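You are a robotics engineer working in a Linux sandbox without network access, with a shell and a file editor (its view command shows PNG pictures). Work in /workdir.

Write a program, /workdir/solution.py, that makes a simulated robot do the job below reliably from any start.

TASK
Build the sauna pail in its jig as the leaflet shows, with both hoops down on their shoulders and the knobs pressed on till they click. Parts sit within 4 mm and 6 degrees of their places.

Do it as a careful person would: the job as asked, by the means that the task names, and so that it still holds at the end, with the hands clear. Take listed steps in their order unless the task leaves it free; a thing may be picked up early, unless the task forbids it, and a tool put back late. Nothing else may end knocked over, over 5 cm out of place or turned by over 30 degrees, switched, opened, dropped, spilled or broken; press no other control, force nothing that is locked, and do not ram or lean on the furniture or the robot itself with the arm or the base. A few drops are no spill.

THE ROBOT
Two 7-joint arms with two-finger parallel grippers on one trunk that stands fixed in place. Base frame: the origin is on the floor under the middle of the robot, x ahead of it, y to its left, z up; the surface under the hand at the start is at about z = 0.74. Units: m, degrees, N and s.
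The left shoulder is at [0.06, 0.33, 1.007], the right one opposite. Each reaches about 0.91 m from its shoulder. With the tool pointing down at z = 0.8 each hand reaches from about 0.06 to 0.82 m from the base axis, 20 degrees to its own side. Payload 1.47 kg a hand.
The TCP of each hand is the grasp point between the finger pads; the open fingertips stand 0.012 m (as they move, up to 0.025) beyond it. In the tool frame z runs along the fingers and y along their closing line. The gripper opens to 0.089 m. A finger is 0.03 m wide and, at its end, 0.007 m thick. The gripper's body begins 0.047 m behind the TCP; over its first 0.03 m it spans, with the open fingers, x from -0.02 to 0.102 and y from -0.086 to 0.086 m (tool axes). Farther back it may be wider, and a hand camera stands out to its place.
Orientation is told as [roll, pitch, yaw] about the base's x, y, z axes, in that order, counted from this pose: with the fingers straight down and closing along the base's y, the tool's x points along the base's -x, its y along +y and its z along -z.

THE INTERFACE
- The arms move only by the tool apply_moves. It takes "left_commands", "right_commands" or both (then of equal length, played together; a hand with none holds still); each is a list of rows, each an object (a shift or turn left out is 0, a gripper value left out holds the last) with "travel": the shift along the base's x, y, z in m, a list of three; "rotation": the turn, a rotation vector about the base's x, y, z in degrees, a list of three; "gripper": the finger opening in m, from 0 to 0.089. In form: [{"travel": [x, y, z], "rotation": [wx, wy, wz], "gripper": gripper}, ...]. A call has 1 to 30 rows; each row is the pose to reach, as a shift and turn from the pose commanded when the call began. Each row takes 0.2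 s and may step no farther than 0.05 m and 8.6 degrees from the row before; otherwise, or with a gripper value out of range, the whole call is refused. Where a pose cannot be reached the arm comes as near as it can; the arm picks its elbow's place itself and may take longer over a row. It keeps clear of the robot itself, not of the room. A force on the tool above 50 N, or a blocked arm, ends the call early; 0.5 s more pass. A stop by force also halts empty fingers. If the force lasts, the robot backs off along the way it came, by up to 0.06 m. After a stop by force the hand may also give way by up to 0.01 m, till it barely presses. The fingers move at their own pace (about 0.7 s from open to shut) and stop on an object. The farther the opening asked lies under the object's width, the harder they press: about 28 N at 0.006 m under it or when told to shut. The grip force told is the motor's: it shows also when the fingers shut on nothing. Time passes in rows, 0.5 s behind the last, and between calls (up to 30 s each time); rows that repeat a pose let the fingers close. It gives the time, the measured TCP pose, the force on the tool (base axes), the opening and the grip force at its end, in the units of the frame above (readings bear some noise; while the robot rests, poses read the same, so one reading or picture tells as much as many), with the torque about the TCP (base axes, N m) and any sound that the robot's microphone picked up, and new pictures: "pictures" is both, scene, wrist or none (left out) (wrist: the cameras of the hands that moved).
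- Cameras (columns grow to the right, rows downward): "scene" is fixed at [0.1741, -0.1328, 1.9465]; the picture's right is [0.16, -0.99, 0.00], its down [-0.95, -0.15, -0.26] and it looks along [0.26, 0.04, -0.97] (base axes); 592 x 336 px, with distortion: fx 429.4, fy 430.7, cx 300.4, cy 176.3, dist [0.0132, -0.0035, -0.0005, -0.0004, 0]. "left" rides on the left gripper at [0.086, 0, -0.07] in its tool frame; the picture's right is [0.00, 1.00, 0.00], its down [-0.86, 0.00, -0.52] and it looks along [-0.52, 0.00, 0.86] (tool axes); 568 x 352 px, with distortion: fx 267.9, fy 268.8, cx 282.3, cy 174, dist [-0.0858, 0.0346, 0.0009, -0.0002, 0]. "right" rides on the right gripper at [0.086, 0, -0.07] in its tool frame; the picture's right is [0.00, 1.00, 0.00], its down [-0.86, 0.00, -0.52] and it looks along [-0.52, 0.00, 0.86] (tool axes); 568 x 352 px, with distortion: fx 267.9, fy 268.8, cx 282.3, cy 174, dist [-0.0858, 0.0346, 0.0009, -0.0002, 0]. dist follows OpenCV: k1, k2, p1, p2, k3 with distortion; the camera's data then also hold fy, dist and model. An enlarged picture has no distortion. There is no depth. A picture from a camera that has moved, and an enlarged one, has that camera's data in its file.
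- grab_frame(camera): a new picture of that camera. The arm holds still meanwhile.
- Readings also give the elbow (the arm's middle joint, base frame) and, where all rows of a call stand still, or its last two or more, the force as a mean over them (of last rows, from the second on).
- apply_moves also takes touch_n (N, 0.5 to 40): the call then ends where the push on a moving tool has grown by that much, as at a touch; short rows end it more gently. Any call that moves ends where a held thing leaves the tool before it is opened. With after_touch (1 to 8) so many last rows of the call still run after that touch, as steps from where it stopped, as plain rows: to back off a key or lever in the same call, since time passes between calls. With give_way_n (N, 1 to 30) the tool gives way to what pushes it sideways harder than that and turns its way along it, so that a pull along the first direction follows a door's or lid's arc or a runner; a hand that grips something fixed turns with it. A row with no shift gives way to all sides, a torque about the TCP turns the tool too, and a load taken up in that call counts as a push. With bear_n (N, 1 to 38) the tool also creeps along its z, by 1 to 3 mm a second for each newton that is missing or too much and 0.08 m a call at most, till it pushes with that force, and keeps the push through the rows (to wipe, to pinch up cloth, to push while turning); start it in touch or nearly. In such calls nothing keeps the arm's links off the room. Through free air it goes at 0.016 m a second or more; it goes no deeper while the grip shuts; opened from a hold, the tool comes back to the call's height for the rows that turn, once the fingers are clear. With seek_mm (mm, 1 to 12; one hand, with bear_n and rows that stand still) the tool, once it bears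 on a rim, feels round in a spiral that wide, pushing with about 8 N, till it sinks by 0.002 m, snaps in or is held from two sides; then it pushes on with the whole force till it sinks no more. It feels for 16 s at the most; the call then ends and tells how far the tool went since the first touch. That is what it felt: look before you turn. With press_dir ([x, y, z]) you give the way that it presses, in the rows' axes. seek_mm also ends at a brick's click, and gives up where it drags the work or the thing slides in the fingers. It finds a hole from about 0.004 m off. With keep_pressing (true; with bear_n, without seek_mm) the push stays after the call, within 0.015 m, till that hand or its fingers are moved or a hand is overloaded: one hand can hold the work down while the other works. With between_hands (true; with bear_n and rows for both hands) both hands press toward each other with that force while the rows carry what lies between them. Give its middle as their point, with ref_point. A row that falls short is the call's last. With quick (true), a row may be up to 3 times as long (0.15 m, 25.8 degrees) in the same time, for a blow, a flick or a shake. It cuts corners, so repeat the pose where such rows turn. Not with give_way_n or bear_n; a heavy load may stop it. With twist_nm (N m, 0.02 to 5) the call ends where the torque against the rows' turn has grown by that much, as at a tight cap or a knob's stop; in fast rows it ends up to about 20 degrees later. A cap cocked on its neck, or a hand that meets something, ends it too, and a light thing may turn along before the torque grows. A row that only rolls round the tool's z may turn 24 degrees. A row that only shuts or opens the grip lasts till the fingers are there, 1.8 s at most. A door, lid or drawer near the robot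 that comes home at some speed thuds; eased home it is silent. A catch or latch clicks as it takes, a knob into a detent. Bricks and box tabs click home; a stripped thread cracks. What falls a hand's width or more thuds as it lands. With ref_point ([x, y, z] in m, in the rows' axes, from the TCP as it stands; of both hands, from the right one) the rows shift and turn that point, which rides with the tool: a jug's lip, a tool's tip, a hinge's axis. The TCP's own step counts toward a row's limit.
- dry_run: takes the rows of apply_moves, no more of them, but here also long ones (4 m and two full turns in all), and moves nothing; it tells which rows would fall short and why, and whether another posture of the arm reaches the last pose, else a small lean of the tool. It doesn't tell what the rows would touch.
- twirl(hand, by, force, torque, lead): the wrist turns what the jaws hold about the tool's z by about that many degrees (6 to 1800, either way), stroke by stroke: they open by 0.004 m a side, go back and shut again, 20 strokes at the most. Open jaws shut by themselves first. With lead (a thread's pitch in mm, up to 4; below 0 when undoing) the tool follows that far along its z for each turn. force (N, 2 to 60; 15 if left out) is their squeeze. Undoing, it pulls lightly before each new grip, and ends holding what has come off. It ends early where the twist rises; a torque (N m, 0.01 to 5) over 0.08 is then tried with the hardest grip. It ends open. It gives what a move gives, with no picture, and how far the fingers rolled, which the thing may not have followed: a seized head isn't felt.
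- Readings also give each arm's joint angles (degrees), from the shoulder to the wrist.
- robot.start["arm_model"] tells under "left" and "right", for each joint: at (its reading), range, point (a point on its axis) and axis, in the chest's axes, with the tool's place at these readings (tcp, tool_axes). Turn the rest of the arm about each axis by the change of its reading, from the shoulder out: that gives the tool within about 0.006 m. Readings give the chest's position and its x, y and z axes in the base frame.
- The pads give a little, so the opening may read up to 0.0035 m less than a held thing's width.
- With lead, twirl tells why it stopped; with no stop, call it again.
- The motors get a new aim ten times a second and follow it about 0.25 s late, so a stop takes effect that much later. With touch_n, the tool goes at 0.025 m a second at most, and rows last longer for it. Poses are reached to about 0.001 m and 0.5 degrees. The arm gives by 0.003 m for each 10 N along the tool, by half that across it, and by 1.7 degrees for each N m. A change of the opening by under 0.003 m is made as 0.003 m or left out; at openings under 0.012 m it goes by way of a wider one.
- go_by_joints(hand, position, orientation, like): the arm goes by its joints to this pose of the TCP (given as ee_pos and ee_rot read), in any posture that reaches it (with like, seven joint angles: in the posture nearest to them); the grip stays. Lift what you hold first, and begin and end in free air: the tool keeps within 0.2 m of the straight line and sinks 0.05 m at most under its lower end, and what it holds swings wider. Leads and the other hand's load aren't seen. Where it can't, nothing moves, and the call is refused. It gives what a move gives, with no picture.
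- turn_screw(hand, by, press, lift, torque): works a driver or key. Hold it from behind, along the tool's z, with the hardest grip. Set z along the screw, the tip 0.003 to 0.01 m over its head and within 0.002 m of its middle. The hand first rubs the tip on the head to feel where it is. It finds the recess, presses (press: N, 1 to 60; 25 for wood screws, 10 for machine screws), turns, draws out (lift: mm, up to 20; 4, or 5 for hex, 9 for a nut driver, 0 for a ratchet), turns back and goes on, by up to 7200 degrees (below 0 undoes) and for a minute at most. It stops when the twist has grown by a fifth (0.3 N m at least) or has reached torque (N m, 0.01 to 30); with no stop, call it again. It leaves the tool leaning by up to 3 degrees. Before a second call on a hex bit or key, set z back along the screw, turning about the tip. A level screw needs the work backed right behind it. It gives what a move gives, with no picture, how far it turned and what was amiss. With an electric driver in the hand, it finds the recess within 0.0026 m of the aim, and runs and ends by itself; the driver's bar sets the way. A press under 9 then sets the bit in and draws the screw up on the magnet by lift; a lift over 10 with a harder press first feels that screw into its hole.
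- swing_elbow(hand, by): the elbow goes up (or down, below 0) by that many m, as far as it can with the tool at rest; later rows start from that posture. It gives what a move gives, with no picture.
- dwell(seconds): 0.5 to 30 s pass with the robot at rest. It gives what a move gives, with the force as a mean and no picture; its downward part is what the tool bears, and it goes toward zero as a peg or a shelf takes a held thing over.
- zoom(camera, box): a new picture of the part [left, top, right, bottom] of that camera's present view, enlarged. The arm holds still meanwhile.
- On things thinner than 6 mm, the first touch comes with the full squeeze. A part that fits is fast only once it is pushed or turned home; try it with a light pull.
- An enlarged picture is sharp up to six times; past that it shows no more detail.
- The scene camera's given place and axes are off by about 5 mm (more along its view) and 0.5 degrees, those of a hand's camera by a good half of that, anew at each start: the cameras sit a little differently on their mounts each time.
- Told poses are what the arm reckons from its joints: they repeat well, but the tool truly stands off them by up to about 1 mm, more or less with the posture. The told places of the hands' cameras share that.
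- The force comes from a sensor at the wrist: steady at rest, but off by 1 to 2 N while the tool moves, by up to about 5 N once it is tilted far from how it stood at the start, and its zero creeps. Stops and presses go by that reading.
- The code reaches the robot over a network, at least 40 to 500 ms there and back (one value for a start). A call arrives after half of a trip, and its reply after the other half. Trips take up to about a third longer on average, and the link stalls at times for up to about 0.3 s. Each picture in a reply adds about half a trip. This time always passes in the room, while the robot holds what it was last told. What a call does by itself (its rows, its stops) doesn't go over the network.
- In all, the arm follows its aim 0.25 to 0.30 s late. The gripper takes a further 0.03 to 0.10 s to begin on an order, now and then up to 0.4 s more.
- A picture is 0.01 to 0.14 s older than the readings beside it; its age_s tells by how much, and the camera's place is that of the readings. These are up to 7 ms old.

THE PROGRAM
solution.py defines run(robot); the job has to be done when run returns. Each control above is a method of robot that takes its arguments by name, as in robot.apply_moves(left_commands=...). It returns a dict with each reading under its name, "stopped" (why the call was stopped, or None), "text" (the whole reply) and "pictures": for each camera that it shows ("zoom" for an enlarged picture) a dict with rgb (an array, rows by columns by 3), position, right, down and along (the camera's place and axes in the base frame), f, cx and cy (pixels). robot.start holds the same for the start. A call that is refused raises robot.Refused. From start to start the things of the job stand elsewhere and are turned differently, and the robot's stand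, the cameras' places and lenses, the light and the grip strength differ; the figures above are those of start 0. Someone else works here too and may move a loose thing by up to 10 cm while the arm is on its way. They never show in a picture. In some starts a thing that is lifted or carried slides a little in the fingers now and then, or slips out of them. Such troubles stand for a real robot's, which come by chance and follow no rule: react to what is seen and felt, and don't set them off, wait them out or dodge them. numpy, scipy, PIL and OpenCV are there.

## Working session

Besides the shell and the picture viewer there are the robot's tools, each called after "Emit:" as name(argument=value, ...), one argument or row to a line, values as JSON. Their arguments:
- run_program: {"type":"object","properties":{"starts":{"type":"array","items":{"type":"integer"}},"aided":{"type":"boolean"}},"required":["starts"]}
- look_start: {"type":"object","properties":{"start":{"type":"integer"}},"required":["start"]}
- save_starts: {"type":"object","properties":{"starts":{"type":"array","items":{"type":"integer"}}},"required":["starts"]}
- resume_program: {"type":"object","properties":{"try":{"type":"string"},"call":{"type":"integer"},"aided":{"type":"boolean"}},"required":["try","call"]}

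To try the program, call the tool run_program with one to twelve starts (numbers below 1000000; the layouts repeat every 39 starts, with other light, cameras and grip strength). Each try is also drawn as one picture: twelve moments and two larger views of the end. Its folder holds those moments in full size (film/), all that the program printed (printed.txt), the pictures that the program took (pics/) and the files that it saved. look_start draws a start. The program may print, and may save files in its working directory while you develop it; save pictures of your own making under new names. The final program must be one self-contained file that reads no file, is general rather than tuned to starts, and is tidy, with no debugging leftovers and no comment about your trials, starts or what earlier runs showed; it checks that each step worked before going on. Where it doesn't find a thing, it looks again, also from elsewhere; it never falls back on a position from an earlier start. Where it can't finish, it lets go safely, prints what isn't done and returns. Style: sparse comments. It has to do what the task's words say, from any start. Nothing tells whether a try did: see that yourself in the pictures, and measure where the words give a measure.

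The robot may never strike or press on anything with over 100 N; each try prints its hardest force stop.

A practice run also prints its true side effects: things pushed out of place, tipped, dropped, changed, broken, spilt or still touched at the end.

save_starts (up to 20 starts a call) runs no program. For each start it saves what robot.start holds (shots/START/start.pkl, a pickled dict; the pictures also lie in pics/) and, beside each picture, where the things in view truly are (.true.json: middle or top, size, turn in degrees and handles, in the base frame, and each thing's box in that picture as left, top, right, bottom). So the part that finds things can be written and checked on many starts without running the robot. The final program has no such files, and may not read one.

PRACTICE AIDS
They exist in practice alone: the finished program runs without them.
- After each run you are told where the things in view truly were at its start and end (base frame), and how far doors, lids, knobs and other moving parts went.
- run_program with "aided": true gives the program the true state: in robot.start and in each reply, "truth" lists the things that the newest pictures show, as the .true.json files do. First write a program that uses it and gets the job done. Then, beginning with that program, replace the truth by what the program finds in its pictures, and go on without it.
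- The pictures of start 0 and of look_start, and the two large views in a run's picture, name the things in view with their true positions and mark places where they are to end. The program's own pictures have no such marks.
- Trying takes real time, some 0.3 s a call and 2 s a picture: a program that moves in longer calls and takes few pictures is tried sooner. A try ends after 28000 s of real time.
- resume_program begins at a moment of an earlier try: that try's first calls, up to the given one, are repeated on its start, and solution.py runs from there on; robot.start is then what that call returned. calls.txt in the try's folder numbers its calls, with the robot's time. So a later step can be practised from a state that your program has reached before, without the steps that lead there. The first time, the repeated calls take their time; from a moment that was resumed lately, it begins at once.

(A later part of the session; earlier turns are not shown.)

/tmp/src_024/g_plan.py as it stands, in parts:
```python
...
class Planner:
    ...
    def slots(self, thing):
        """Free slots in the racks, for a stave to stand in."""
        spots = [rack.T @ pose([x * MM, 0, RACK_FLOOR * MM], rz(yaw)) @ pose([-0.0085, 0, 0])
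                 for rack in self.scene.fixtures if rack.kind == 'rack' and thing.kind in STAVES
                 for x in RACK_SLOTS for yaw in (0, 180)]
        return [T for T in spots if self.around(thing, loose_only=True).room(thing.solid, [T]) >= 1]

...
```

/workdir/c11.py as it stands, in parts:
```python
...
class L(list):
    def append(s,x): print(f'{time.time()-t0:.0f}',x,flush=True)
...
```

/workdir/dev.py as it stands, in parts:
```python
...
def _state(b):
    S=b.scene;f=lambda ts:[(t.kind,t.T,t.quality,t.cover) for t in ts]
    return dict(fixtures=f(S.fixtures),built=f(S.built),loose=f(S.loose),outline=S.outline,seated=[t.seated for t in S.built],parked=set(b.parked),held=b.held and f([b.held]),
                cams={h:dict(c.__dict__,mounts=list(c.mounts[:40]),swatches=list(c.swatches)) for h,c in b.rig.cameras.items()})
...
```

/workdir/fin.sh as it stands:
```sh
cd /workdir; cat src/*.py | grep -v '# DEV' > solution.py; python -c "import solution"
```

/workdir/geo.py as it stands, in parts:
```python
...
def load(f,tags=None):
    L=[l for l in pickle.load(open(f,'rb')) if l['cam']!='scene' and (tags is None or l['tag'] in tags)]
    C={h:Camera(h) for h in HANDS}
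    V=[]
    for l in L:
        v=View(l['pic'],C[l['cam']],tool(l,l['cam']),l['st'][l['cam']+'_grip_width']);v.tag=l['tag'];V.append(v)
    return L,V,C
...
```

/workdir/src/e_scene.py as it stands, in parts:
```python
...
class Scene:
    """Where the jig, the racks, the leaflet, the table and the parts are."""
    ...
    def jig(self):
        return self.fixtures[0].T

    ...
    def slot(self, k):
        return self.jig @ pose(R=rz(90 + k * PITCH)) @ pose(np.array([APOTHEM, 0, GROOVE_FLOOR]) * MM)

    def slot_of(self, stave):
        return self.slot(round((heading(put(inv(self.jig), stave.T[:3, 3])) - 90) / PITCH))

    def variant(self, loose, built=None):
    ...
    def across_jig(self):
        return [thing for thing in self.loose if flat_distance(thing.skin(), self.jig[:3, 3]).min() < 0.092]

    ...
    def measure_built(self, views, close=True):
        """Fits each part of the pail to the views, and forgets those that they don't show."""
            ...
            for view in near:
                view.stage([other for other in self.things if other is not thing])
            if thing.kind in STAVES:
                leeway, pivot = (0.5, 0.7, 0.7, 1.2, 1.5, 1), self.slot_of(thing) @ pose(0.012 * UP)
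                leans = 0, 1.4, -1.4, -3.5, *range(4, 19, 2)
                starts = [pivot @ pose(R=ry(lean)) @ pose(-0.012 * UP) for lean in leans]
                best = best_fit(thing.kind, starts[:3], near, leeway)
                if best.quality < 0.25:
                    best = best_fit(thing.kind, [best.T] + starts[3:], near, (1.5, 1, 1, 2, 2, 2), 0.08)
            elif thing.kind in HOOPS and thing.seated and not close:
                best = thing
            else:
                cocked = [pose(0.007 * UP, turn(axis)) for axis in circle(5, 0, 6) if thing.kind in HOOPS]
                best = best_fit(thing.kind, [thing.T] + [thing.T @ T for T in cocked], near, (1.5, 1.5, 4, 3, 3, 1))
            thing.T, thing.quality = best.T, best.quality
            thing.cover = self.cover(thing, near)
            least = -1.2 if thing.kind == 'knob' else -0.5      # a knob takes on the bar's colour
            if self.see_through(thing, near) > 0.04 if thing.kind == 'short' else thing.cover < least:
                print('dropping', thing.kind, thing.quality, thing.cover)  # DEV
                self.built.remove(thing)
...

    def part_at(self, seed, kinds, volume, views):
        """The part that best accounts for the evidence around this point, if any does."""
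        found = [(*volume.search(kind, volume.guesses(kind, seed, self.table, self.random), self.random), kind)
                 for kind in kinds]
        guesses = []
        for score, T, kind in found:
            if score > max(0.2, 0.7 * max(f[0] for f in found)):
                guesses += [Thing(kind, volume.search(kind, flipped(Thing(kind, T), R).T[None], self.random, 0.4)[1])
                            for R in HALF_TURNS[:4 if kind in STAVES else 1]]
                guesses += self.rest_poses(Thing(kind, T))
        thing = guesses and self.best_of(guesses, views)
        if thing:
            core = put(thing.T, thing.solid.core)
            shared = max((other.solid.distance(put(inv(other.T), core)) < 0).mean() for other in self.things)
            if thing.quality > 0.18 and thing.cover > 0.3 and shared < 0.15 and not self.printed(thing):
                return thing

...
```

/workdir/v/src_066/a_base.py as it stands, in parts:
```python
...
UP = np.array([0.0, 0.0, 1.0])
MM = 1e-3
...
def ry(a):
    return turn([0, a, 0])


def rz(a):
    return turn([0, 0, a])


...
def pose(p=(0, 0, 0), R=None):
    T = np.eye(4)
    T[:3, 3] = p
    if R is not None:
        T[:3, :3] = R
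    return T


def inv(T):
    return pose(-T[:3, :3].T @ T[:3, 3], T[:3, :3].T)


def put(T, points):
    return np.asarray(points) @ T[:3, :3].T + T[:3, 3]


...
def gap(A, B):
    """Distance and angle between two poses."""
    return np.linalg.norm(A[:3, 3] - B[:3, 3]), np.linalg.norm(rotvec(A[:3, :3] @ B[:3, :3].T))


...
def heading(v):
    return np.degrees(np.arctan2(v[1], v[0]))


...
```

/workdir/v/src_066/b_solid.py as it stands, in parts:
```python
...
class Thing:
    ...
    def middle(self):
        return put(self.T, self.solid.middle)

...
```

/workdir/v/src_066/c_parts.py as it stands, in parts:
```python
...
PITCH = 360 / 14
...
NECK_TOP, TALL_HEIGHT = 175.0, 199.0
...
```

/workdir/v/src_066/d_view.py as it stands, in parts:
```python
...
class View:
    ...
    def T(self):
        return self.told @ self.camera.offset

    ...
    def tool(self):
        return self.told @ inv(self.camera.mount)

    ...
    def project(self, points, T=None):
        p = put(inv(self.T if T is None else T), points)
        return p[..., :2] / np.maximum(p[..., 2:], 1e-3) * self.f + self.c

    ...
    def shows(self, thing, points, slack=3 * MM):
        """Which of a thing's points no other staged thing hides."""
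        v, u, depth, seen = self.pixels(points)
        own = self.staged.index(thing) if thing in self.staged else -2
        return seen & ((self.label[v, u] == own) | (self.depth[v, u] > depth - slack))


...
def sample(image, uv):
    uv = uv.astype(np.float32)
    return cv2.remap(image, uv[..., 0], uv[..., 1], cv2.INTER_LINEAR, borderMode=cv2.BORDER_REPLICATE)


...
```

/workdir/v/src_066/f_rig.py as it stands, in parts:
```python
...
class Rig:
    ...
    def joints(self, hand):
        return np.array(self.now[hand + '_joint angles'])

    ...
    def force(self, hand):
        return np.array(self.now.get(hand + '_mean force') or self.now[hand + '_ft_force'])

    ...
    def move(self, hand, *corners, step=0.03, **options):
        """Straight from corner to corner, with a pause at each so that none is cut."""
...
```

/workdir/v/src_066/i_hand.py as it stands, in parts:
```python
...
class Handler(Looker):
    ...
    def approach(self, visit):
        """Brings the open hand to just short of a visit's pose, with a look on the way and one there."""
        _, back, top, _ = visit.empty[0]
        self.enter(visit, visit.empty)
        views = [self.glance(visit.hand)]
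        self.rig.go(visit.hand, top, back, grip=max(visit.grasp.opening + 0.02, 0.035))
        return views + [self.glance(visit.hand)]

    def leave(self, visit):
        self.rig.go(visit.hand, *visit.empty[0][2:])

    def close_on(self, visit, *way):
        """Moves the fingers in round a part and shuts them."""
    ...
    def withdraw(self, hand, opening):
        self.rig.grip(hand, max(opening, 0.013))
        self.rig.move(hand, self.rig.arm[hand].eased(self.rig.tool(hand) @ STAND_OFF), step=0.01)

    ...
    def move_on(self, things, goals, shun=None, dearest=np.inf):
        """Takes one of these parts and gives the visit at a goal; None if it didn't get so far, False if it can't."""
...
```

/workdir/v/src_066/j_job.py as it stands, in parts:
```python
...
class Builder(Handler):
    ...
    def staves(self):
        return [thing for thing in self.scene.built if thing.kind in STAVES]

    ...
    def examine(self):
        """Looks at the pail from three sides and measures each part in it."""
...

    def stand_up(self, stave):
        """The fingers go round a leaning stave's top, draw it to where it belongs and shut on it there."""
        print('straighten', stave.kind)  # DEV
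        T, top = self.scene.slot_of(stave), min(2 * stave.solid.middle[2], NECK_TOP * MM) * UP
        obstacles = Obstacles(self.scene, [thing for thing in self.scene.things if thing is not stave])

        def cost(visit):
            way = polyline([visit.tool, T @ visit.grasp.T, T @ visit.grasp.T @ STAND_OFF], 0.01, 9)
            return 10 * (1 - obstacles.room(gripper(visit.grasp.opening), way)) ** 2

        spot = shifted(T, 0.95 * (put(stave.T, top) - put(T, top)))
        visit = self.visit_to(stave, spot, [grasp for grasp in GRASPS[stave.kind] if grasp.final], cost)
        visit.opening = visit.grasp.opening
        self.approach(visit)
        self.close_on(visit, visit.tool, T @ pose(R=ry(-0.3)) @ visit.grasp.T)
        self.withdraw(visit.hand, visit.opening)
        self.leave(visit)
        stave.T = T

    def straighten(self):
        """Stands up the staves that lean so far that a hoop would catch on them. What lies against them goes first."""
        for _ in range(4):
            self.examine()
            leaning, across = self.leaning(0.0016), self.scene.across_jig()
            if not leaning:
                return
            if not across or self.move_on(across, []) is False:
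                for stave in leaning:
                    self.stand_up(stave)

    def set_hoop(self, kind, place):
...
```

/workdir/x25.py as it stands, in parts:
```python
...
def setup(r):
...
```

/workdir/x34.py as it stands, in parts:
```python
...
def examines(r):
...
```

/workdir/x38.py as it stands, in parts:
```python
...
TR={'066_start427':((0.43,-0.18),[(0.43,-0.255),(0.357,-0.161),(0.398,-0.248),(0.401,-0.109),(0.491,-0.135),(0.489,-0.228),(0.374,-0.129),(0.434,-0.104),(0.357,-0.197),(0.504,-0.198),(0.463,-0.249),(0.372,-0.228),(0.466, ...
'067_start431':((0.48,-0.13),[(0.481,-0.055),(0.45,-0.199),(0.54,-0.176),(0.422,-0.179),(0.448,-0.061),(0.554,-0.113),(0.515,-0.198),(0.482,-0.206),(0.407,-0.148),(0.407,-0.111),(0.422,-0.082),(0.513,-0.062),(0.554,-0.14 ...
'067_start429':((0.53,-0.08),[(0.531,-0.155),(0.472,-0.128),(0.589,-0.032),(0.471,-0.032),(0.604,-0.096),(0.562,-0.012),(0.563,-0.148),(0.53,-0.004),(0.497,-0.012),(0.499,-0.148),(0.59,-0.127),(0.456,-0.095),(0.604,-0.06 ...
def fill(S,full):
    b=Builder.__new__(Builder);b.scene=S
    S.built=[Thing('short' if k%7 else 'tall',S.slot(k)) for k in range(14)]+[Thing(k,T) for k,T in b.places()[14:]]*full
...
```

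View /tmp/s.png

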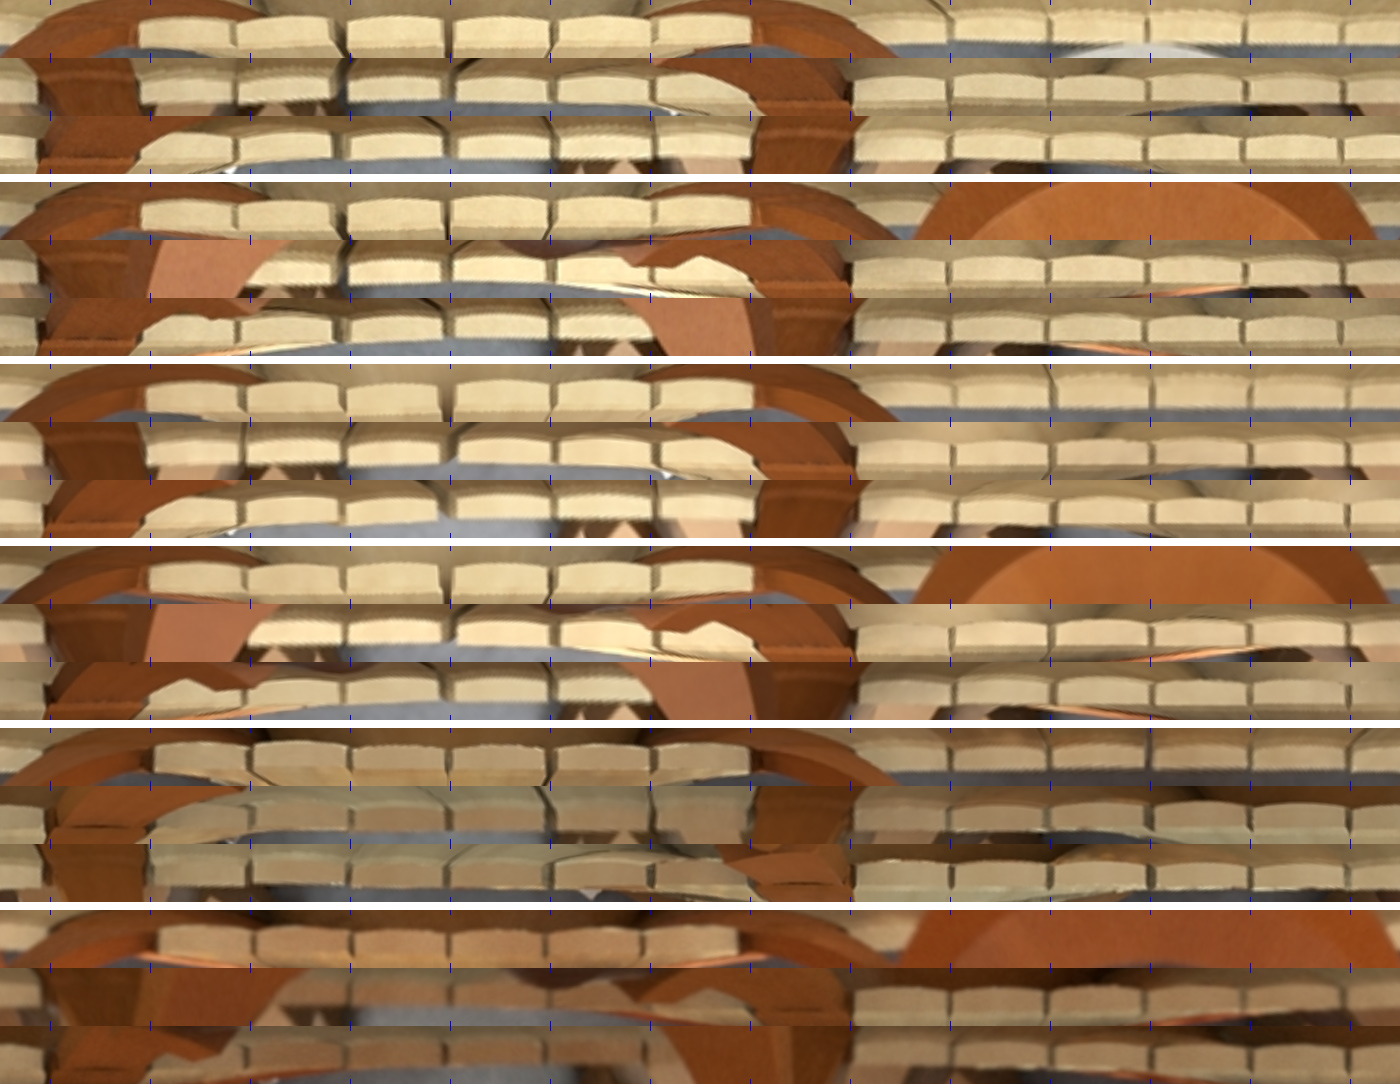

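```bash
cd /workdir && python - <<'E'
def sub(p,a,b):
    s=open(p).read();assert s.count(a)==1,(p,a);open(p,'w').write(s.replace(a,b))
p='src/e_scene.py'
sub(p,'''    def slot_of(self, stave):
        return self.slot(round((heading(put(inv(self.jig), stave.T[:3, 3])) - 90) / PITCH))
''','''    def station(self, stave):
        """Where a stave stands round the ring, counted in slots."""
        return (heading(put(inv(self.jig), stave.middle)) - 90) / PITCH

    def slot_of(self, stave):
        return self.slot(round(self.station(stave)))
''')
sub(p,'''near, (1.5, 1, 1, 2, 2, 2), 0.08)
''','''near, (1.5, 1, 1, 2, 2, 2), 0.08)
                if close and thing.kind == 'short':
                    best.T = self.between_joints(best, near)
''')
sub(p,'''    def part_at(self, seed''','''    def between_joints(self, stave, views):
        """A short stave's pose, turned round the ring till the ends of its top meet the dark joints."""
        ends = np.array([[(x, side * (half + 0.2 * x), 124.2) for x in (-1, 1, 3) for side in (1, -1)]
                         for half in (13.5, 14.9)]) * MM

        def turned(angle):
            return self.jig @ pose(R=rz(angle)) @ inv(self.jig) @ stave.T

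        def contrast(angle):
            points, steps = put(turned(angle), ends), []
            for view in views:
                wood, joint = sample(view.tone, view.project(points)).sum(-1)
                steps.append(np.clip(wood / joint - 1, -0.1, 0.1) @ view.shows(stave, points[0]))
            return sum(steps) - 0.01 * abs(angle)

        return turned(max(np.arange(-6, 6.1, 0.2), key=contrast))

    def part_at(self, seed''')
E
python x38.py 066_start427 067_start431 067_start429 062_start403
```

```text
062_start403   824 [ -0.4  -0.1   0.1  -0.8  -0.7   0.8   0.1   0.6  -0.2  -0.8  -0.6  -0.2  -1.2  -0.9] max 1.2 q 0.20 3s
062_start403  1104 [  0.2  -0.6  -0.1  -0.5  -0.9  -1.2  -1.1  -0.4  -0.5  -0.4  -0.9  -1.0  -1.6  -1.0] max 1.6 q 0.09 4s
066_start427 true  [ -4.0  -4.6  -4.9  -2.3   0.3   1.4   0.7   0.0  -0.2  -0.7  -1.1  -2.0  -2.8  -3.3]
066_start427   527 [ -3.9  -3.9  -4.9  -1.6   0.6   1.0   0.9   0.7  -0.1  -0.7  -1.0  -1.5  -1.1  -2.8] max 4.9 q 0.24 2s
066_start427   945 [ -3.6  -3.2  -3.3  -1.5  -0.1   1.3   0.7   0.4  -0.2  -1.0  -1.0  -1.8  -2.1  -2.7] max 3.6 q 0.16 3s
067_start429 true  [  0.0   0.2  -0.7  -1.1  -1.8   1.4   1.6   1.0   0.2   0.7   0.9   1.1   0.7   0.7]
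067_start429   561 [ -0.0  -0.3  -0.3  -1.3  -1.7   1.5   1.2   1.2   0.9   0.7   0.8   1.4   1.5   0.4] max 1.7 q 0.25 2s
067_start429   819 [  0.2  -0.6  -0.8  -1.5  -1.0   1.2   0.8   1.0   0.5   0.6   1.4   0.9   0.9   0.6] max 1.5 q 0.28 3s
067_start431 true  [ -1.0  -1.1  -1.4  -2.3   1.3   2.1   2.9   2.0   2.0   1.4   0.9   0.1  -0.0  -0.2]
067_start431   547 [ -2.0  -2.2  -2.0  -2.4   0.8   1.1   1.5   1.9   1.7   1.2   1.4   0.6  -0.9  -1.0] max 2.4 q 0.23 2s
067_start431   850 [ -1.2  -1.1  -2.1  -1.7   0.2   1.1   1.8   1.6   1.1   0.3   0.5  -0.1  -0.4  -0.7] max 2.1 q 0.18 3s
```

```bash
cd /workdir && cat > x40.py <<'E'
from x38 import *
D=[]
for r,(c,P) in TR.items():
    a=np.array([heading(np.subtract(p,c))-90 for p in P]);k=np.round(a/PITCH);tr=(np.radians(a-k*PITCH)*75.5)[np.argsort(k%14)]
    S,E=examines(r)
    for (c,V),full in ((E[0],0),(E[-1],1)):
        Scene.between_joints=lambda s,st,v:(D.append((s,st.T,[copy.copy(x) for x in v],tr[round(s.station(st))%14])),st.T)[1]
        fill(S,full);S.measure_built(V)
A=np.arange(-6,6.1,0.2)
for mid in (13.4,13.8,14.2,14.6,15):
  for w in (0.5,0.8,1.1):
    for cl in (0.1,0.2):
        ends=np.array([[(x,side*(half+0.2*x),124.2) for x in(-1,1,3) for side in(1,-1)] for half in(mid-w,mid+w)])*MM;err=[];pk=[]
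        for s,T,V,tr in D:
            st=Thing('short',T);Ts=[s.jig@pose(R=rz(a))@inv(s.jig)@T for a in A];P=np.array([put(t,ends) for t in Ts]);sc=-0.01*abs(A)
            for v in V:
                t=sample(v.tone,v.project(P.reshape(len(A),-1,3))).sum(-1).reshape(len(A),2,-1)
                sc=sc+(np.clip(t[:,0]/t[:,1]-1,-cl,cl)*v.shows(st,P[:,0].reshape(-1,3)).reshape(len(A),-1)).sum(1)
            st.T=Ts[sc.argmax()];err.append(put(inv(s.slot_of(st)),st.middle)[1]/MM-tr);pk.append(sc.max())
        print(mid,w,cl,'rms %.2f max %.1f peak %.2f'%(np.sqrt(np.mean(np.square(err))),np.abs(err).max(),np.mean(pk)))
E
python x40.py
```

```text
13.4 0.5 0.1 rms 1.15 max 3.5 peak 0.86
13.4 0.5 0.2 rms 1.44 max 3.2 peak 1.23
13.4 0.8 0.1 rms 0.88 max 2.2 peak 1.11
13.4 0.8 0.2 rms 1.22 max 3.2 peak 1.61
13.4 1.1 0.1 rms 0.73 max 2.1 peak 1.30
13.4 1.1 0.2 rms 0.89 max 2.1 peak 2.02
13.8 0.5 0.1 rms 0.80 max 1.8 peak 1.12
13.8 0.5 0.2 rms 1.04 max 2.7 peak 1.44
13.8 0.8 0.1 rms 0.67 max 1.6 peak 1.33
13.8 0.8 0.2 rms 0.83 max 1.9 peak 2.06
13.8 1.1 0.1 rms 0.67 max 1.6 peak 1.44
13.8 1.1 0.2 rms 0.65 max 1.6 peak 2.49
14.2 0.5 0.1 rms 0.66 max 1.6 peak 1.31
14.2 0.5 0.2 rms 0.73 max 2.1 peak 1.80
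14.2 0.8 0.1 rms 0.67 max 1.9 peak 1.43
14.2 0.8 0.2 rms 0.66 max 1.6 peak 2.44
14.2 1.1 0.1 rms 0.77 max 2.2 peak 1.48
14.2 1.1 0.2 rms 0.67 max 1.6 peak 2.72
14.6 0.5 0.1 rms 0.66 max 2.2 peak 1.34
14.6 0.5 0.2 rms 0.73 max 1.9 peak 1.97
14.6 0.8 0.1 rms 0.71 max 2.2 peak 1.42
14.6 0.8 0.2 rms 0.68 max 1.9 peak 2.51
14.6 1.1 0.1 rms 0.72 max 2.2 peak 1.44
14.6 1.1 0.2 rms 0.69 max 1.6 peak 2.69
15 0.5 0.1 rms 0.78 max 1.9 peak 1.23
15 0.5 0.2 rms 0.78 max 1.9 peak 1.84
15 0.8 0.1 rms 0.80 max 2.2 peak 1.33
15 0.8 0.2 rms 0.79 max 1.7 peak 2.30
15 1.1 0.1 rms 0.85 max 2.2 peak 1.35
15 1.1 0.2 rms 0.85 max 1.9 peak 2.46
```

```bash
cd /workdir && python - <<'E'
def sub(p,a,b):
    s=open(p).read();assert s.count(a)==1,(p,a);open(p,'w').write(s.replace(a,b))
p='src/e_scene.py'
sub(p,'(13.5, 14.9)','(13.3, 15.1)');sub(p,'-0.1, 0.1) @ view.shows','-0.2, 0.2) @ view.shows');sub(p,'sum(steps) - 0.01 *','sum(steps) - 0.02 *')
p='src/j_job.py'
sub(p,'''    def stand_up(self, stave):
        """The fingers go round a leaning stave's top, draw it to where it belongs and shut on it there."""
        print('straighten', stave.kind)  # DEV
        T, top = self.scene.slot_of(stave), min(2 * stave.solid.middle[2], NECK_TOP * MM) * UP
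''','''    def astray(self):
        """The staves that have been pushed round the ring, the farthest first."""
        def off(stave):
            return abs(put(inv(self.scene.slot_of(stave)), stave.middle)[1])
        return sorted((stave for stave in self.staves() if off(stave) > 0.0024), key=off, reverse=True)

    def stand_up(self, stave, T):
        """The fingers go round a stave's top, draw it upright to T, shut on it there and slide it to its slot."""
        print('straighten', stave.kind, round(self.scene.station(stave), 2))  # DEV
        home, top = self.scene.slot_of(stave), min(2 * stave.solid.middle[2], NECK_TOP * MM) * UP
''')
sub(p,'''        visit.opening = visit.grasp.opening
        self.approach(visit)
        self.close_on(visit, visit.tool, T @ pose(R=ry(-0.3)) @ visit.grasp.T)
        self.withdraw(visit.hand, visit.opening)
        self.leave(visit)
        stave.T = T
''','''        visit.opening, hold = visit.grasp.opening, pose(R=ry(-0.3)) @ visit.grasp.T
        self.approach(visit)
        self.close_on(visit, visit.tool, T @ hold)
        if gap(T, home)[0] > MM:
            self.rig.move(visit.hand, home @ hold, step=0.001, touch_n=5)
            print('  slid', self.rig.now['stopped'], (put(inv(home @ hold), self.rig.tool(visit.hand)[:3, 3]) / MM).round(1), self.rig.force(visit.hand))  # DEV
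        self.withdraw(visit.hand, visit.opening)
        self.leave(visit)
        stave.T = home
''')
sub(p,'''        """Stands up the staves that lean so far that a hoop would catch on them. What lies against them goes first."""
        for _ in range(4):
            self.examine()
            leaning, across = self.leaning(0.0016), self.scene.across_jig()
            if not leaning:
                return
            if not across or self.move_on(across, []) is False:
                for stave in leaning:
                    self.stand_up(stave)
''','''        """Sets right the staves that lean so far that a hoop would catch on them, then those that stand astray.

        What lies against them goes first.
        """
        scene = self.scene
        for _ in range(4):
            self.examine()
            leaning, astray, across = self.leaning(0.0016), self.astray(), scene.across_jig()
            if not leaning and not astray:
                return
            if not across or self.move_on(across, []) is False:
                for stave in leaning or astray:
                    self.stand_up(stave, scene.slot_of(stave) if leaning else scene.slot(scene.station(stave)))
''')
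E
cat > x41.py <<'E'
from x38 import *
exec(open('dev.py').read())
import types
r=sys.argv[1];call=int(sys.argv[2])
S,W,groups,view,idx,fs=setup(r);fill(S,0)
b=types.SimpleNamespace(scene=S,parked=set(),held=None,rig=types.SimpleNamespace(cameras={v.camera.name:v.camera for v in W}))
st=pickle.load(open(f'shots/{r[-3:]}/start.pkl','rb'))
pickle.dump(dict(start={k:v for k,v in st.items() if k not in('pictures','truth')},marks={call:_state(b)}),open(f'runs/{r}/marks.pkl','wb'));print([t.seated for t in S.built])
E
python x41.py 066_start427 523; echo "RESUME=('066_start427',523)" > /tmp/r.py; sh mk.sh /tmp/r.py
(timeout 900 python x38.py 067 066 065 064 063 062 059 > /tmp/a.txt 2>&1 &)
```

```text
[True, True, True, True, True, True, True, True, True, True, True, True, True, True]
```

Emit:
resume_program(
  try="066_start427",
  call=523,
)

```text
start 427: the program ran to its end; ended at 1550 s after 395 calls; force stops 0; side effects: none; picture: runs/070_start427/film.png
truly, at the start (base frame, m): tall brown stave middle [0.592, -0.242, 0.839], turned -148.0 degrees; short pale stave middle [0.367, -0.436, 0.802], turned 74.0 degrees; short pale stave middle [0.578, -0.135, 0.802], turned 163.0 degrees; short pale stave middle [0.367, -0.584, 0.802], turned 12.0 degrees; short pale stave middle [0.26, -0.61, 0.802], turned 9.0 degrees; short pale stave middle [0.275, -0.557, 0.802], turned 70.0 degrees; short pale stave middle [0.375, -0.293, 0.802], turned 69.0 degrees; tall brown stave middle [0.331, 0.132, 0.839], turned 22.0 degrees; short pale stave middle [0.501, -0.054, 0.802], turned 79.0 degrees; short pale stave middle [0.32, -0.061, 0.802], turned 121.0 degrees; short pale stave middle [0.233, -0.072, 0.802], turned -40.0 degrees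; short pale stave middle [0.342, 0.051, 0.802], turned 33.0 degrees; short pale stave middle [0.254, -0.167, 0.802], turned -166.0 degrees; short pale stave middle [0.285, 0.052, 0.802], turned -12.0 degrees; wide copper hoop middle [0.524, 0.136, 0.748], turned 81.0 degrees; narrow copper hoop middle [0.575, -0.542, 0.748], turned 78.0 degrees
truly, at the end (base frame, m): tall brown stave middle [0.43, -0.256, 0.849], turned -90.0 degrees; short pale stave middle [0.356, -0.163, 0.812], turned 168.0 degrees; short pale stave middle [0.398, -0.249, 0.812], turned -116.0 degrees; short pale stave middle [0.396, -0.112, 0.812], turned 116.0 degrees; short pale stave middle [0.489, -0.133, 0.812], turned 38.0 degrees; short pale stave middle [0.489, -0.228, 0.812], turned -39.0 degrees; short pale stave middle [0.371, -0.133, 0.812], turned 142.0 degrees; tall brown stave middle [0.429, -0.105, 0.849], turned 91.0 degrees; short pale stave middle [0.356, -0.198, 0.812], turned -166.0 degrees; short pale stave middle [0.503, -0.198, 0.812], turned -13.0 degrees; short pale stave middle [0.463, -0.249, 0.812], turned -64.0 degrees; short pale stave middle [0.372, -0.228, 0.812], turned -142.0 degrees; short pale stave middle [0.463, -0.112, 0.812], turned 64.0 degrees; short pale stave middle [0.503, -0.164, 0.812], turned 12.0 degrees; wide copper hoop middle [0.43, -0.18, 0.788], turned -129.0 degrees; narrow copper hoop middle [0.43, -0.18, 0.854], turned 37.0 degrees
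[]
The pail is built.
clock 1549.8 cpu 41 MB 400
```

```bash
cd /workdir && sh fin.sh; d=$(ls -d runs/07*_start427 | tail -1); grep -E "straighten|slid|examined|grip|again" $d/dev.txt | head -30 | sed -E "s/\('(.)', [-0-9.]+, [-0-9.]+, /\1/g" | cut -c1-420; cat /tmp/a.txt
```

```text
@575 examine examined [t[0.8, -4.2, -0.3]), t[0.8, 1.0, -0.3]), s[0.8, -2.8, -1.0]), s[1.1, -0.1, -1.3]), s[1.0, -3.0, -1.2]), s[0.2, -0.7, -1.2]), s[0.8, -1.9, -0.5]), s[0.8, -0.9, -0.9]), s[0.8, -5.4, -0.6]), s[-0.4, 1.5, -0.7]), s[0.3, -5.2, -0.7]), s[0.8, 1.5, -0.5]), s[0.2, -2.1, -0.9]), s[0.6, 0.9, -1.0])]
straighten short 1.86
  grip 0.0112 [-1.11 -0.1  -0.85] [0.001  0.3025]
  slid None [ 0.4 -0.5 -0.1] [-0.5 -0.4 -1.1]
straighten short 0.87
  grip 0.0112 [-0.76  0.02 -1.05] [0.0009 0.3515]
  slid None [-0.1 -0.6 -0.1] [-0.2 -0.9 -1.1]
straighten tall -0.11
  grip 0.0095 [-0.75  0.19 -0.89] [0.0012 0.3615]
  slid None [ 0.3  0.5 -0.9] [-0.8 -0.4 -0.6]
straighten short -2.08
  grip 0.0112 [-0.82 -0.08 -0.79] [0.0004 0.5312]
  slid None [0.5 0.6 0.3] [-0.6 -0.5 -0.8]
straighten short -1.07
  grip 0.0112 [-0.82  0.02 -0.75] [0.0003 0.1455]
  slid None [-0.9  0.5 -0.4] [-0.5 -0.1 -0.8]
@662 examine examined [t[-0.1, 2.4, -0.2]), t[0.5, 0.6, -0.2]), s[0.3, 3.0, -1.2]), s[0.7, -0.8, -1.1]), s[0.5, -1.1, -1.2]), s[0.5, -1.5, -0.9]), s[0.7, -1.7, -0.5]), s[0.8, -1.8, -0.3]), s[1.1, 1.3, -0.6]), s[0.0, 1.1, -0.6]), s[1.3, 0.8, -0.8]), s[0.8, 1.3, -0.5]), s[0.9, 0.8, -1.0]), s[0.8, 0.7, -1.0])]
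straighten short -0.92
  grip 0.0112 [-1.03 -0.1  -0.92] [0.0006 0.474 ]
  slid None [-0.2  0.1 -0. ] [-1.3  0.   0.2]
@688 examine examined [t[0.5, 2.3, -0.0]), t[0.6, 0.6, -0.2]), s[0.6, -0.9, -1.0]), s[0.9, -0.4, -1.2]), s[0.4, -1.4, -0.9]), s[0.7, -1.2, -0.9]), s[0.8, -1.5, -0.7]), s[0.8, -1.7, -0.6]), s[1.3, 1.6, -0.7]), s[0.3, 1.1, -0.1]), s[1.2, 0.9, -0.7]), s[0.9, 1.3, -0.3]), s[0.8, 0.6, -0.8]), s[0.9, 0.9, -0.8])]
  grip 0.0039 [-0.04  0.26 -1.4 ] [0.0007 0.2874]
@724 drop @727 examine examined [t[0.7, 1.6, -0.7]), t[0.8, 0.1, -0.7]), s[0.1, 0.5, -1.0]), s[0.5, -0.7, -0.9]), s[-0.3, -0.4, -0.6]), s[0.3, -1.0, -0.3]), s[3.1, -1.4, -0.5]), s[-0.3, -1.3, -0.5]), s[1.0, 0.9, -0.6]), s[0.9, 0.9, -0.2]), s[0.2, 0.6, -0.7]), s[0.8, 1.2, -1.2]), s[0.9, 0.7, -1.1]), s[1.1, 1.3, -1.0]), w[0.4, 0.1, 0.9])]
@737 examine examined [t[0.7, 1.6, -0.7]), t[0.9, 0.1, -0.7]), s[0.2, 0.5, -1.0]), s[0.5, -0.7, -0.9]), s[-0.2, -0.3, -0.8]), s[0.4, -1.2, -0.4]), s[0.3, -1.1, 0.9]), s[-0.3, -1.0, -0.7]), s[1.0, 0.7, -0.8]), s[0.7, 1.1, -0.1]), s[0.2, 0.7, -0.5]), s[0.8, 1.3, -0.9]), s[0.9, 0.2, -1.1]), s[1.1, 1.2, -1.0]), w[0.3, 0.1, 0.9])]
  grip 0.0039 [-0.67  0.05 -1.5 ] [0.0003 0.1414]
@772 drop @775 examine examined [t[0.5, 1.7, -0.0]), t[0.6, 0.4, -0.3]), s[0.1, 0.9, -1.3]), s[0.9, -0.9, -1.4]), s[-0.1, -0.6, -1.3]), s[0.1, -1.2, -0.4]), s[-0.1, -1.0, -0.3]), s[-0.5, -1.3, -0.8]), s[1.1, 0.7, -0.6]), s[0.4, 1.1, -0.4]), s[0.5, 0.7, -0.5]), s[0.9, 1.3, -0.2]), s[0.9, 0.8, -1.0]), s[0.9, 1.3, -1.0]), w[0.1, 0.4, 0.8]), n[0.0, -0.5, 0.7])]
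  grip 0.0221 [-0.75 -0.21  0.17] [0.0008 0.2445]
  grip 0.0221 [-0.4   0.1  -1.62] [0.0003 0.4431]
  grip 0.0216 [-0.5   0.   -1.71] [0.0003 0.3   ]
@906 examine examined [t[-0.0, 1.5, 1.0]), t[0.7, 0.3, 0.1]), s[0.4, 0.4, -0.5]), s[1.1, -0.6, -1.2]), s[0.3, -0.5, -0.3]), s[0.7, -2.0, -1.3]), s[-1.1, -1.2, 0.2]), s[0.1, -1.4, -0.1]), s[1.1, 0.7, -0.4]), s[0.5, 0.7, 0.1]), s[0.7, 0.6, -0.5]), s[1.0, 1.3, -0.4]), s[0.9, 1.1, -1.0]), s[1.1, 1.3, -0.9]), w[-0.3, 0.5, 0.5]), n[-0.1, -0.1, 0.8]), b[-0.0, 0.5, -0.2]), k[0.0, 1.5, 0.3]), k[-0.7, -0.4, 0.1])]
059_start390   547 [ -0.4  -1.1  -0.4  -0.0  -0.6   1.6   1.4   1.3   0.5   0.2   1.2   0.3   0.6  -0.1] max 1.6 q 0.31 2s
059_start390   775 [ -0.5  -0.8  -1.0  -2.1  -0.7   1.0   0.9   1.0   0.7   0.2   0.4  -0.1   0.0  -0.3] max 2.1 q 0.25 3s
059_start391   643 [ -3.2  -2.8  -1.1  -0.2   0.4   1.4   1.2   0.7  -0.2  -0.6  -0.7  -1.2  -1.6  -2.3] max 3.2 q 0.21 2s
059_start391   888 [ -2.9  -2.6  -1.0  -0.2   0.5   0.7   0.8   0.4   0.0  -0.0  -0.6  -1.1  -0.6  -2.2] max 2.9 q 0.20 3s
059_start392   559 [ -0.6  -0.9  -1.9  -1.9  -0.8   2.1   1.0   0.6  -0.3   0.0   1.1   0.6   1.1  -0.0] max 2.1 q 0.29 2s
059_start392   890 [ -0.2  -0.5  -1.3  -1.3  -0.5   1.1   0.8   0.5  -0.0  -0.7  -0.0   0.7   1.0   0.3] max 1.3 q 0.17 3s
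059_start393   520 [ -0.5  -1.3  -1.3  -2.2  -1.7   1.5   1.6   1.5   0.6   0.4   0.8   1.4   0.8   0.4] max 2.2 q 0.27 2s
059_start394   536 [ -1.2  -1.6  -0.7  -1.5  -0.8   1.9   1.8   1.6   0.9   0.7   0.4   0.8   0.5  -0.5] max 1.9 q 0.26 2s
059_start394   802 [ -0.5  -0.8  -0.0   0.6   0.9   1.7   1.4   1.2   1.2   0.5   0.6  -0.7  -1.1  -1.8] max 1.8 q 0.19 3s
059_start395   675 [ -0.6  -1.5  -1.3   0.5   0.6   1.6   1.7   1.4   0.3   0.3   2.0   1.5   1.5   0.4] max 2.0 q 0.24 2s
059_start395   990 [ -0.5  -0.7  -0.3   0.1   0.1   1.2   1.1   0.4   0.5   0.4   0.3   1.8   1.6   0.0] max 1.8 q 0.21 3s
059_start396   523 [  0.3   0.5   1.4   1.1   0.3   1.4   0.8   1.3   0.8   0.2   0.0  -0.3  -1.0  -0.9] max 1.4 q 0.18 2s
059_start396   809 [  0.6   0.5  -0.3  -1.5   0.1   1.9   1.2   1.3   0.7   0.6   1.1   0.1  -0.3  -0.5] max 1.9 q 0.16 3s
062_start397   535 [ -0.8  -1.7  -1.3  -1.1  -0.4   0.6   0.7   1.0   0.1   0.2  -0.0   0.6   1.1   0.2] max 1.7 q 0.29 2s
062_start397   780 [ -0.8  -1.2  -1.7  -0.8  -1.2   0.2   0.7   0.1   0.2   0.2   0.2   1.0   0.7   0.2] max 1.7 q 0.28 3s
062_start398   537 [ -1.6  -2.1  -1.2  -0.9  -0.6   1.6   1.7   1.1   0.0  -0.0  -1.5  -0.4  -0.5  -0.8] max 2.1 q 0.27 2s
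062_start398   791 [ -1.5  -1.6  -1.5  -2.0  -1.1   1.2   1.7   1.1   0.8  -1.0  -0.7  -0.4  -0.5  -0.8] max 2.0 q 0.19 3s
062_start399   518 [ -0.6  -1.4  -0.5  -0.3  -0.9  -0.0   0.5  -0.1  -0.1   0.4   0.3   0.2  -0.6  -0.6] max 1.4 q 0.26 2s
062_start399   792 [ -1.0  -1.2  -1.4  -2.0  -1.8   0.0   0.4   0.3   0.4   0.1  -0.1  -0.1  -0.6  -0.3] max 2.0 q 0.25 3s
062_start400   814 [ -0.3  -1.2  -1.1   1.0   1.2   1.7   1.0   0.4  -0.6  -0.2   0.3   0.9   1.2  -0.0] max 1.7 q 0.25 2s
062_start400  1215 [ -0.2   0.2  -0.0   1.1   1.3   1.5   0.8   0.3   0.3  -0.3   0.1   0.8   1.7   0.0] max 1.7 q 0.21 3s
062_start401   574 [ -0.5  -0.9  -1.3  -2.2  -1.6  -0.3   0.4   0.4   0.0  -0.2   0.2   1.8   1.7   0.5] max 2.2 q 0.23 2s
062_start401   872 [ -0.3  -0.9  -1.6  -2.1  -1.0   0.3   0.1  -0.1  -0.5  -0.3  -0.0   1.8   1.3   0.5] max 2.1 q 0.17 3s
062_start402   566 [ -0.4  -1.2  -0.7   0.4   0.8   1.0   1.1   0.3  -0.8  -1.0   0.5   0.3   1.3   0.4] max 1.3 q 0.33 2s
062_start402   830 [ -0.4  -0.8  -0.9  -0.2   0.7   1.0   0.8   0.3  -0.5  -1.0   1.2   1.4   1.5   0.2] max 1.5 q 0.22 3s
062_start403   824 [ -0.4  -0.4  -0.1  -1.3  -0.2   1.0   0.3   0.6   0.1  -0.5  -0.6  -0.2  -1.2  -1.2] max 1.3 q 0.20 2s
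062_start403  1104 [  0.2   2.1   0.1  -0.2  -0.6  -1.2  -1.3  -0.4  -0.5  -0.2  -1.2  -0.5  -1.4  -1.3] max 2.1 q 0.10 4s
063_start404   524 [ -0.9  -1.6  -1.7  -1.5  -1.0   1.0   1.6   1.3   0.3  -0.1   0.9   1.0   0.9   0.2] max 1.7 q 0.27 2s
063_start404   848 [ -0.7  -1.1  -1.7  -1.3  -0.7   0.7   1.6   1.1   0.5   0.3   0.9   1.0   1.3  -0.2] max 1.7 q 0.29 3s
063_start405   525 [ -1.0  -1.5  -1.6  -1.7  -0.7   0.5   1.2   0.7  -0.3  -0.6  -0.1   0.3   0.6   0.0] max 1.7 q 0.32 2s
063_start405   751 [ -1.2  -1.5  -1.8  -0.1  -0.5   0.2   0.1   0.2   0.5   0.2  -0.6  -1.1  -1.1  -1.0] max 1.8 q 0.24 3s
063_start406  1040 [ -0.3  -1.0   0.1   0.7   0.7   1.0   1.2   1.5   0.5  -0.3  -0.1   0.4   0.9   0.3] max 1.5 q 0.23 2s
063_start406  1299 [ -0.2  -0.4   0.1   0.3   0.2   1.5   1.3   1.1   0.6  -0.3  -0.6   0.4   0.8  -0.1] max 1.5 q 0.19 3s
063_start407   569 [ -0.1  -1.1  -0.2  -0.7  -0.3   2.3   1.6   1.2  -0.0  -0.8  -0.2   0.4   1.5   0.4] max 2.3 q 0.26 2s
063_start407   826 [ -0.3   0.4   0.5   0.6  -0.1   1.4   1.6   1.0   0.5   0.4   0.4   0.2  -0.6  -1.0] max 1.6 q 0.15 3s
063_start408   722 [ -0.5  -1.4  -1.3  -1.1  -0.9   2.0   2.2   1.6   0.7   0.6   0.5   1.1   1.2   0.3] max 2.2 q 0.29 2s
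063_start408  1092 [  0.1  -0.7  -1.1   0.5   0.4   1.2   1.6   1.3   0.9   0.6   1.0   0.9   1.6   0.5] max 1.6 q 0.31 3s
063_start409   617 [ -0.1  -0.7  -1.1  -0.8   1.1   1.7   0.9   0.1  -0.7  -0.8  -1.1  -0.1  -0.1   0.0] max 1.7 q 0.25 2s
063_start409   904 [ -0.1  -0.4  -1.1  -0.6   0.7   1.8   1.1   0.2  -0.7  -0.6  -1.0   0.1  -0.9  -0.1] max 1.8 q 0.20 3s
063_start410   518 [ -0.4  -1.4  -1.2  -0.3   0.5   1.5   1.3   0.9   0.3   0.1   0.4   1.2   1.3   0.8] max 1.5 q 0.37 2s
063_start410   770 [ -0.3   0.4   1.1   0.4  -0.3   0.5   0.1  -0.3  -0.2  -0.2  -0.1  -0.7   1.3  -0.1] max 1.3 q 0.17 3s
064_start411  1266 [ -0.9  -1.5  -1.7  -1.7  -1.7   0.5   0.3   0.3   0.7   0.7   1.2   1.4   0.6  -0.2] max 1.7 q 0.17 2s
064_start411  1672 [ -0.8  -0.9  -2.0  -2.5  -2.1   0.1  -0.1   0.3   0.3   0.3   1.1   0.6   1.2  -0.2] max 2.5 q 0.12 3s
064_start412   540 [ -0.5  -1.4  -1.0  -1.1  -0.8   0.8   1.6   1.4   0.7   0.6   1.1   0.4   0.1  -0.0] max 1.6 q 0.25 2s
064_start412   792 [ -0.3  -0.9  -1.3  -1.5  -1.3   1.0   1.0   1.1   0.7   0.3   0.1   0.2  -0.6  -0.1] max 1.5 q 0.25 3s
064_start413   622 [ -1.8  -1.9  -0.8   0.4   0.5   1.1   0.6   0.3  -0.6  -0.8   0.2   0.3   0.0  -1.1] max 1.9 q 0.25 2s
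064_start413   899 [ -1.2  -0.9  -0.9   0.1   0.6   1.0   0.3  -0.1   0.2   0.5   0.6   0.3  -0.3  -0.6] max 1.2 q 0.23 3s
064_start414   548 [ -0.0  -1.3  -1.3  -1.7  -1.2   0.1   0.9   0.6  -0.1  -0.7   0.7   0.2  -0.6  -0.3] max 1.7 q 0.25 2s
064_start414   928 [ -0.5  -1.1  -1.7  -1.4  -1.0   0.2   0.7   0.4   0.0  -0.3   0.2   0.7   0.9  -0.6] max 1.7 q 0.24 3s
064_start415   800 [  0.4  -0.6  -1.1  -1.8  -1.9   0.8   1.2   0.8   0.5   0.3   1.4   1.6   1.6   1.4] max 1.9 q 0.25 2s
064_start415  1197 [  0.8   0.3   0.6   0.7   0.6   0.9   0.5   0.3   1.2   0.9   1.1   1.5   1.5   0.9] max 1.5 q 0.28 3s
064_start416   614 [  0.7  -0.5  -0.9  -1.6  -0.3   1.6   1.0   0.6  -1.0  -0.7  -0.0   1.3   1.4   1.9] max 1.9 q 0.23 2s
064_start416   899 [  0.6   0.8   0.4   0.1   0.3   0.6   0.4  -0.0   0.4  -0.3  -0.1   0.7   1.1   0.1] max 1.1 q 0.26 3s
064_start417  1203 [  0.2  -0.2  -0.2  -1.9  -0.9   0.1   0.5   0.9  -0.1  -0.3   0.1  -0.4   1.9   1.0] max 1.9 q 0.25 2s
064_start417  1570 [  0.7   0.4  -0.1   0.2   1.2   0.8   1.0   0.6  -0.3   0.6  -0.3  -0.1   1.5   0.6] max 1.5 q 0.18 3s
065_start411   522 [ -0.6  -1.1  -1.0  -1.6  -0.4   1.6   1.2   1.1   0.2   0.4   0.4   0.9   0.7  -0.0] max 1.6 q 0.18 2s
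065_start411   749 [ -0.1  -0.1  -1.2  -1.4  -0.0  -0.1   0.2   0.8   1.3   1.1   0.4   0.9   0.2   0.4] max 1.4 q 0.16 3s
065_start417   762 [  0.3   0.2  -0.1  -0.9   0.1   1.1   0.6   0.4  -0.7  -0.3   0.1   0.3   0.8   1.0] max 1.1 q 0.20 2s
065_start418   519 [ -0.9  -1.3  -1.6  -0.4  -0.6   2.5   1.7   1.6   0.5   0.0   1.6   1.2   1.1  -0.0] max 2.5 q 0.24 2s
065_start418   843 [ -0.2  -0.7  -0.4  -1.1  -0.5   1.4   2.0   1.4   1.2  -0.5  -0.2  -0.3   0.3   0.2] max 2.0 q 0.23 3s
065_start419   523 [  0.8  -0.2  -1.1  -0.4  -0.9  -0.4   1.2   1.0   0.3   0.3   0.6   0.0  -0.3   0.8] max 1.2 q 0.25 2s
065_start419   823 [  1.1   0.5  -0.6  -0.3  -0.1  -0.3   1.1   0.8   0.3  -1.0  -0.9  -0.9  -0.6   1.0] max 1.1 q 0.20 3s
065_start420   603 [ -0.7  -1.4  -0.4  -0.4   0.7   1.3   0.9   0.3  -0.6   0.0   0.9   0.7   0.9   0.5] max 1.4 q 0.27 2s
065_start420   881 [ -0.2  -0.6   0.1   0.9   1.5   1.1   0.6   0.2   0.2  -0.5  -0.5   0.9   1.5   0.4] max 1.5 q 0.26 3s
065_start421   518 [ -1.3  -1.8  -2.1  -1.8   1.1   0.9   1.1   1.2   0.5   1.3   0.9   0.7  -0.0  -0.4] max 2.1 q 0.26 2s
065_start421   750 [ -1.3  -1.2  -1.6  -1.3   1.0   1.2   0.8   0.9   0.6   1.2   1.3   1.2  -0.2  -0.5] max 1.6 q 0.19 3s
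065_start422   567 [ -1.6  -2.1  -1.7  -0.1   0.6   0.8   0.9   0.2  -0.5   0.3  -0.0  -0.6  -0.7  -0.9] max 2.1 q 0.27 2s
065_start422   831 [ -1.1  -1.5  -0.7   0.0   0.4   0.6   0.7   0.2  -0.2   0.3   0.5   0.5   0.5  -0.2] max 1.5 q 0.22 3s
066_start423   657 [  0.2  -0.5   0.1   0.2   0.8   1.0   0.6   0.3  -0.6  -0.3   0.7   0.9   1.8   1.1] max 1.8 q 0.29 2s
066_start424   550 [ -1.3  -1.8  -1.5  -0.7   0.5   1.5   1.4   0.8  -0.6  -1.1  -1.1  -0.8  -0.6  -0.4] max 1.8 q 0.31 2s
066_start424   774 [ -1.0  -1.6  -0.9   0.1   0.8   1.3   1.1   0.6  -0.0  -0.3  -0.5  -0.7  -0.3  -0.6] max 1.6 q 0.29 3s
066_start425   754 [  0.8   0.1   0.0   0.4   1.7   2.1   1.6   1.2   0.1  -0.9   0.1   0.0   0.5   1.1] max 2.1 q 0.23 2s
066_start425  1042 [  0.2   0.6   1.1   1.1   1.4   1.1   0.7   0.4   0.1  -0.2   1.0   0.5  -0.3  -0.1] max 1.4 q 0.18 3s
066_start426   729 [  0.5  -0.4   0.3  -0.4  -0.7   0.7   1.1   0.9  -0.1  -0.8  -1.4  -1.1   1.5   1.0] max 1.5 q 0.25 2s
066_start426   975 [  0.6   0.2   0.5  -0.3   0.3   0.8   1.0   0.7   0.1  -1.7  -1.4  -1.7   0.8   0.9] max 1.7 q 0.20 3s
066_start427 true  [ -4.0  -4.6  -4.9  -2.3   0.3   1.4   0.7   0.0  -0.2  -0.7  -1.1  -2.0  -2.8  -3.3]
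066_start427   527 [ -3.9  -3.9  -4.9  -1.8   0.6   1.0   1.2   0.7  -0.4  -1.0  -0.7  -1.7  -1.4  -2.8] max 4.9 q 0.23 2s
066_start427   945 [ -3.6  -3.2  -3.9  -1.8  -0.1   1.1   0.7   0.4  -0.2  -1.3  -1.2  -1.8  -2.3  -2.4] max 3.9 q 0.16 3s
066_start428   599 [  0.2  -0.2   0.0  -0.0   0.5   0.5   1.0  -0.2  -1.2  -1.9  -0.5  -1.1  -0.9  -0.5] max 1.9 q 0.32 2s
066_start428   847 [  0.2  -0.0   0.5   0.2   0.6   0.6   0.5  -0.4  -1.0  -1.3  -0.5  -0.6  -0.9  -0.5] max 1.3 q 0.21 3s
067_start429 true  [  0.0   0.2  -0.7  -1.1  -1.8   1.4   1.6   1.0   0.2   0.7   0.9   1.1   0.7   0.7]
067_start429   561 [ -0.0  -0.6  -0.5  -1.3  -1.4   1.7   1.4   1.2   0.6   0.7   1.1   1.4   1.8   0.4] max 1.8 q 0.25 2s
067_start429   819 [  0.2  -0.8  -1.0  -1.8  -0.5   0.9   1.1   1.0   0.5   0.8   1.7   1.4   1.5   0.6] max 1.8 q 0.27 3s
067_start430   920 [ -1.0  -1.5  -1.9  -2.1  -1.4   0.1   0.7   0.8   0.6   0.7   0.7   0.7   0.5  -0.1] max 2.1 q 0.28 2s
067_start430  1168 [  0.0  -0.9   0.2   0.4   0.0   1.0   0.7   1.0   1.3   0.5   0.4  -1.1  -1.3   0.7] max 1.3 q 0.17 3s
067_start431 true  [ -1.0  -1.1  -1.4  -2.3   1.3   2.1   2.9   2.0   2.0   1.4   0.9   0.1  -0.0  -0.2]
067_start431   547 [ -2.0  -2.2  -2.0  -2.4   0.8   1.1   1.7   1.9   1.4   0.9   1.4   0.6  -0.9  -0.8] max 2.4 q 0.23 2s
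067_start431   850 [ -1.2  -1.1  -1.8  -1.4   0.2   1.4   1.2   1.6   1.1   0.6   0.5   0.2  -0.6  -0.7] max 1.8 q 0.18 3s
067_start432   514 [  0.4  -0.7  -1.0  -1.1  -0.4   0.5   1.0   0.7  -0.3  -0.6  -0.0   0.9   0.6   1.2] max 1.2 q 0.33 2s
067_start432   866 [  0.7   0.3   0.7   0.1  -0.3  -0.1  -0.7  -0.8   0.6  -0.3  -0.2   0.2   0.7   0.2] max 0.8 q 0.23 3s
067_start433   802 [ -1.1  -1.3  -0.9  -1.1  -0.8   1.4   1.5   1.3   0.2  -0.1   1.8   1.0   1.1  -0.4] max 1.8 q 0.23 2s
067_start433  1027 [  0.2  -0.7  -0.4  -0.1  -0.8  -0.3   0.5  -0.1  -0.2  -0.9  -0.6  -1.1  -0.6   0.4] max 1.1 q 0.22 3s
067_start434   562 [  0.3  -0.4  -0.1   0.9   1.9   2.1   1.3   1.2  -0.0  -0.7  -0.5   0.4   1.4   0.7] max 2.1 q 0.30 2s
067_start434   827 [  0.3  -0.1   0.8   0.9   1.0   2.2   1.3   1.1   0.7  -1.4  -0.2   0.6   1.8   0.4] max 2.2 q 0.23 3s
```

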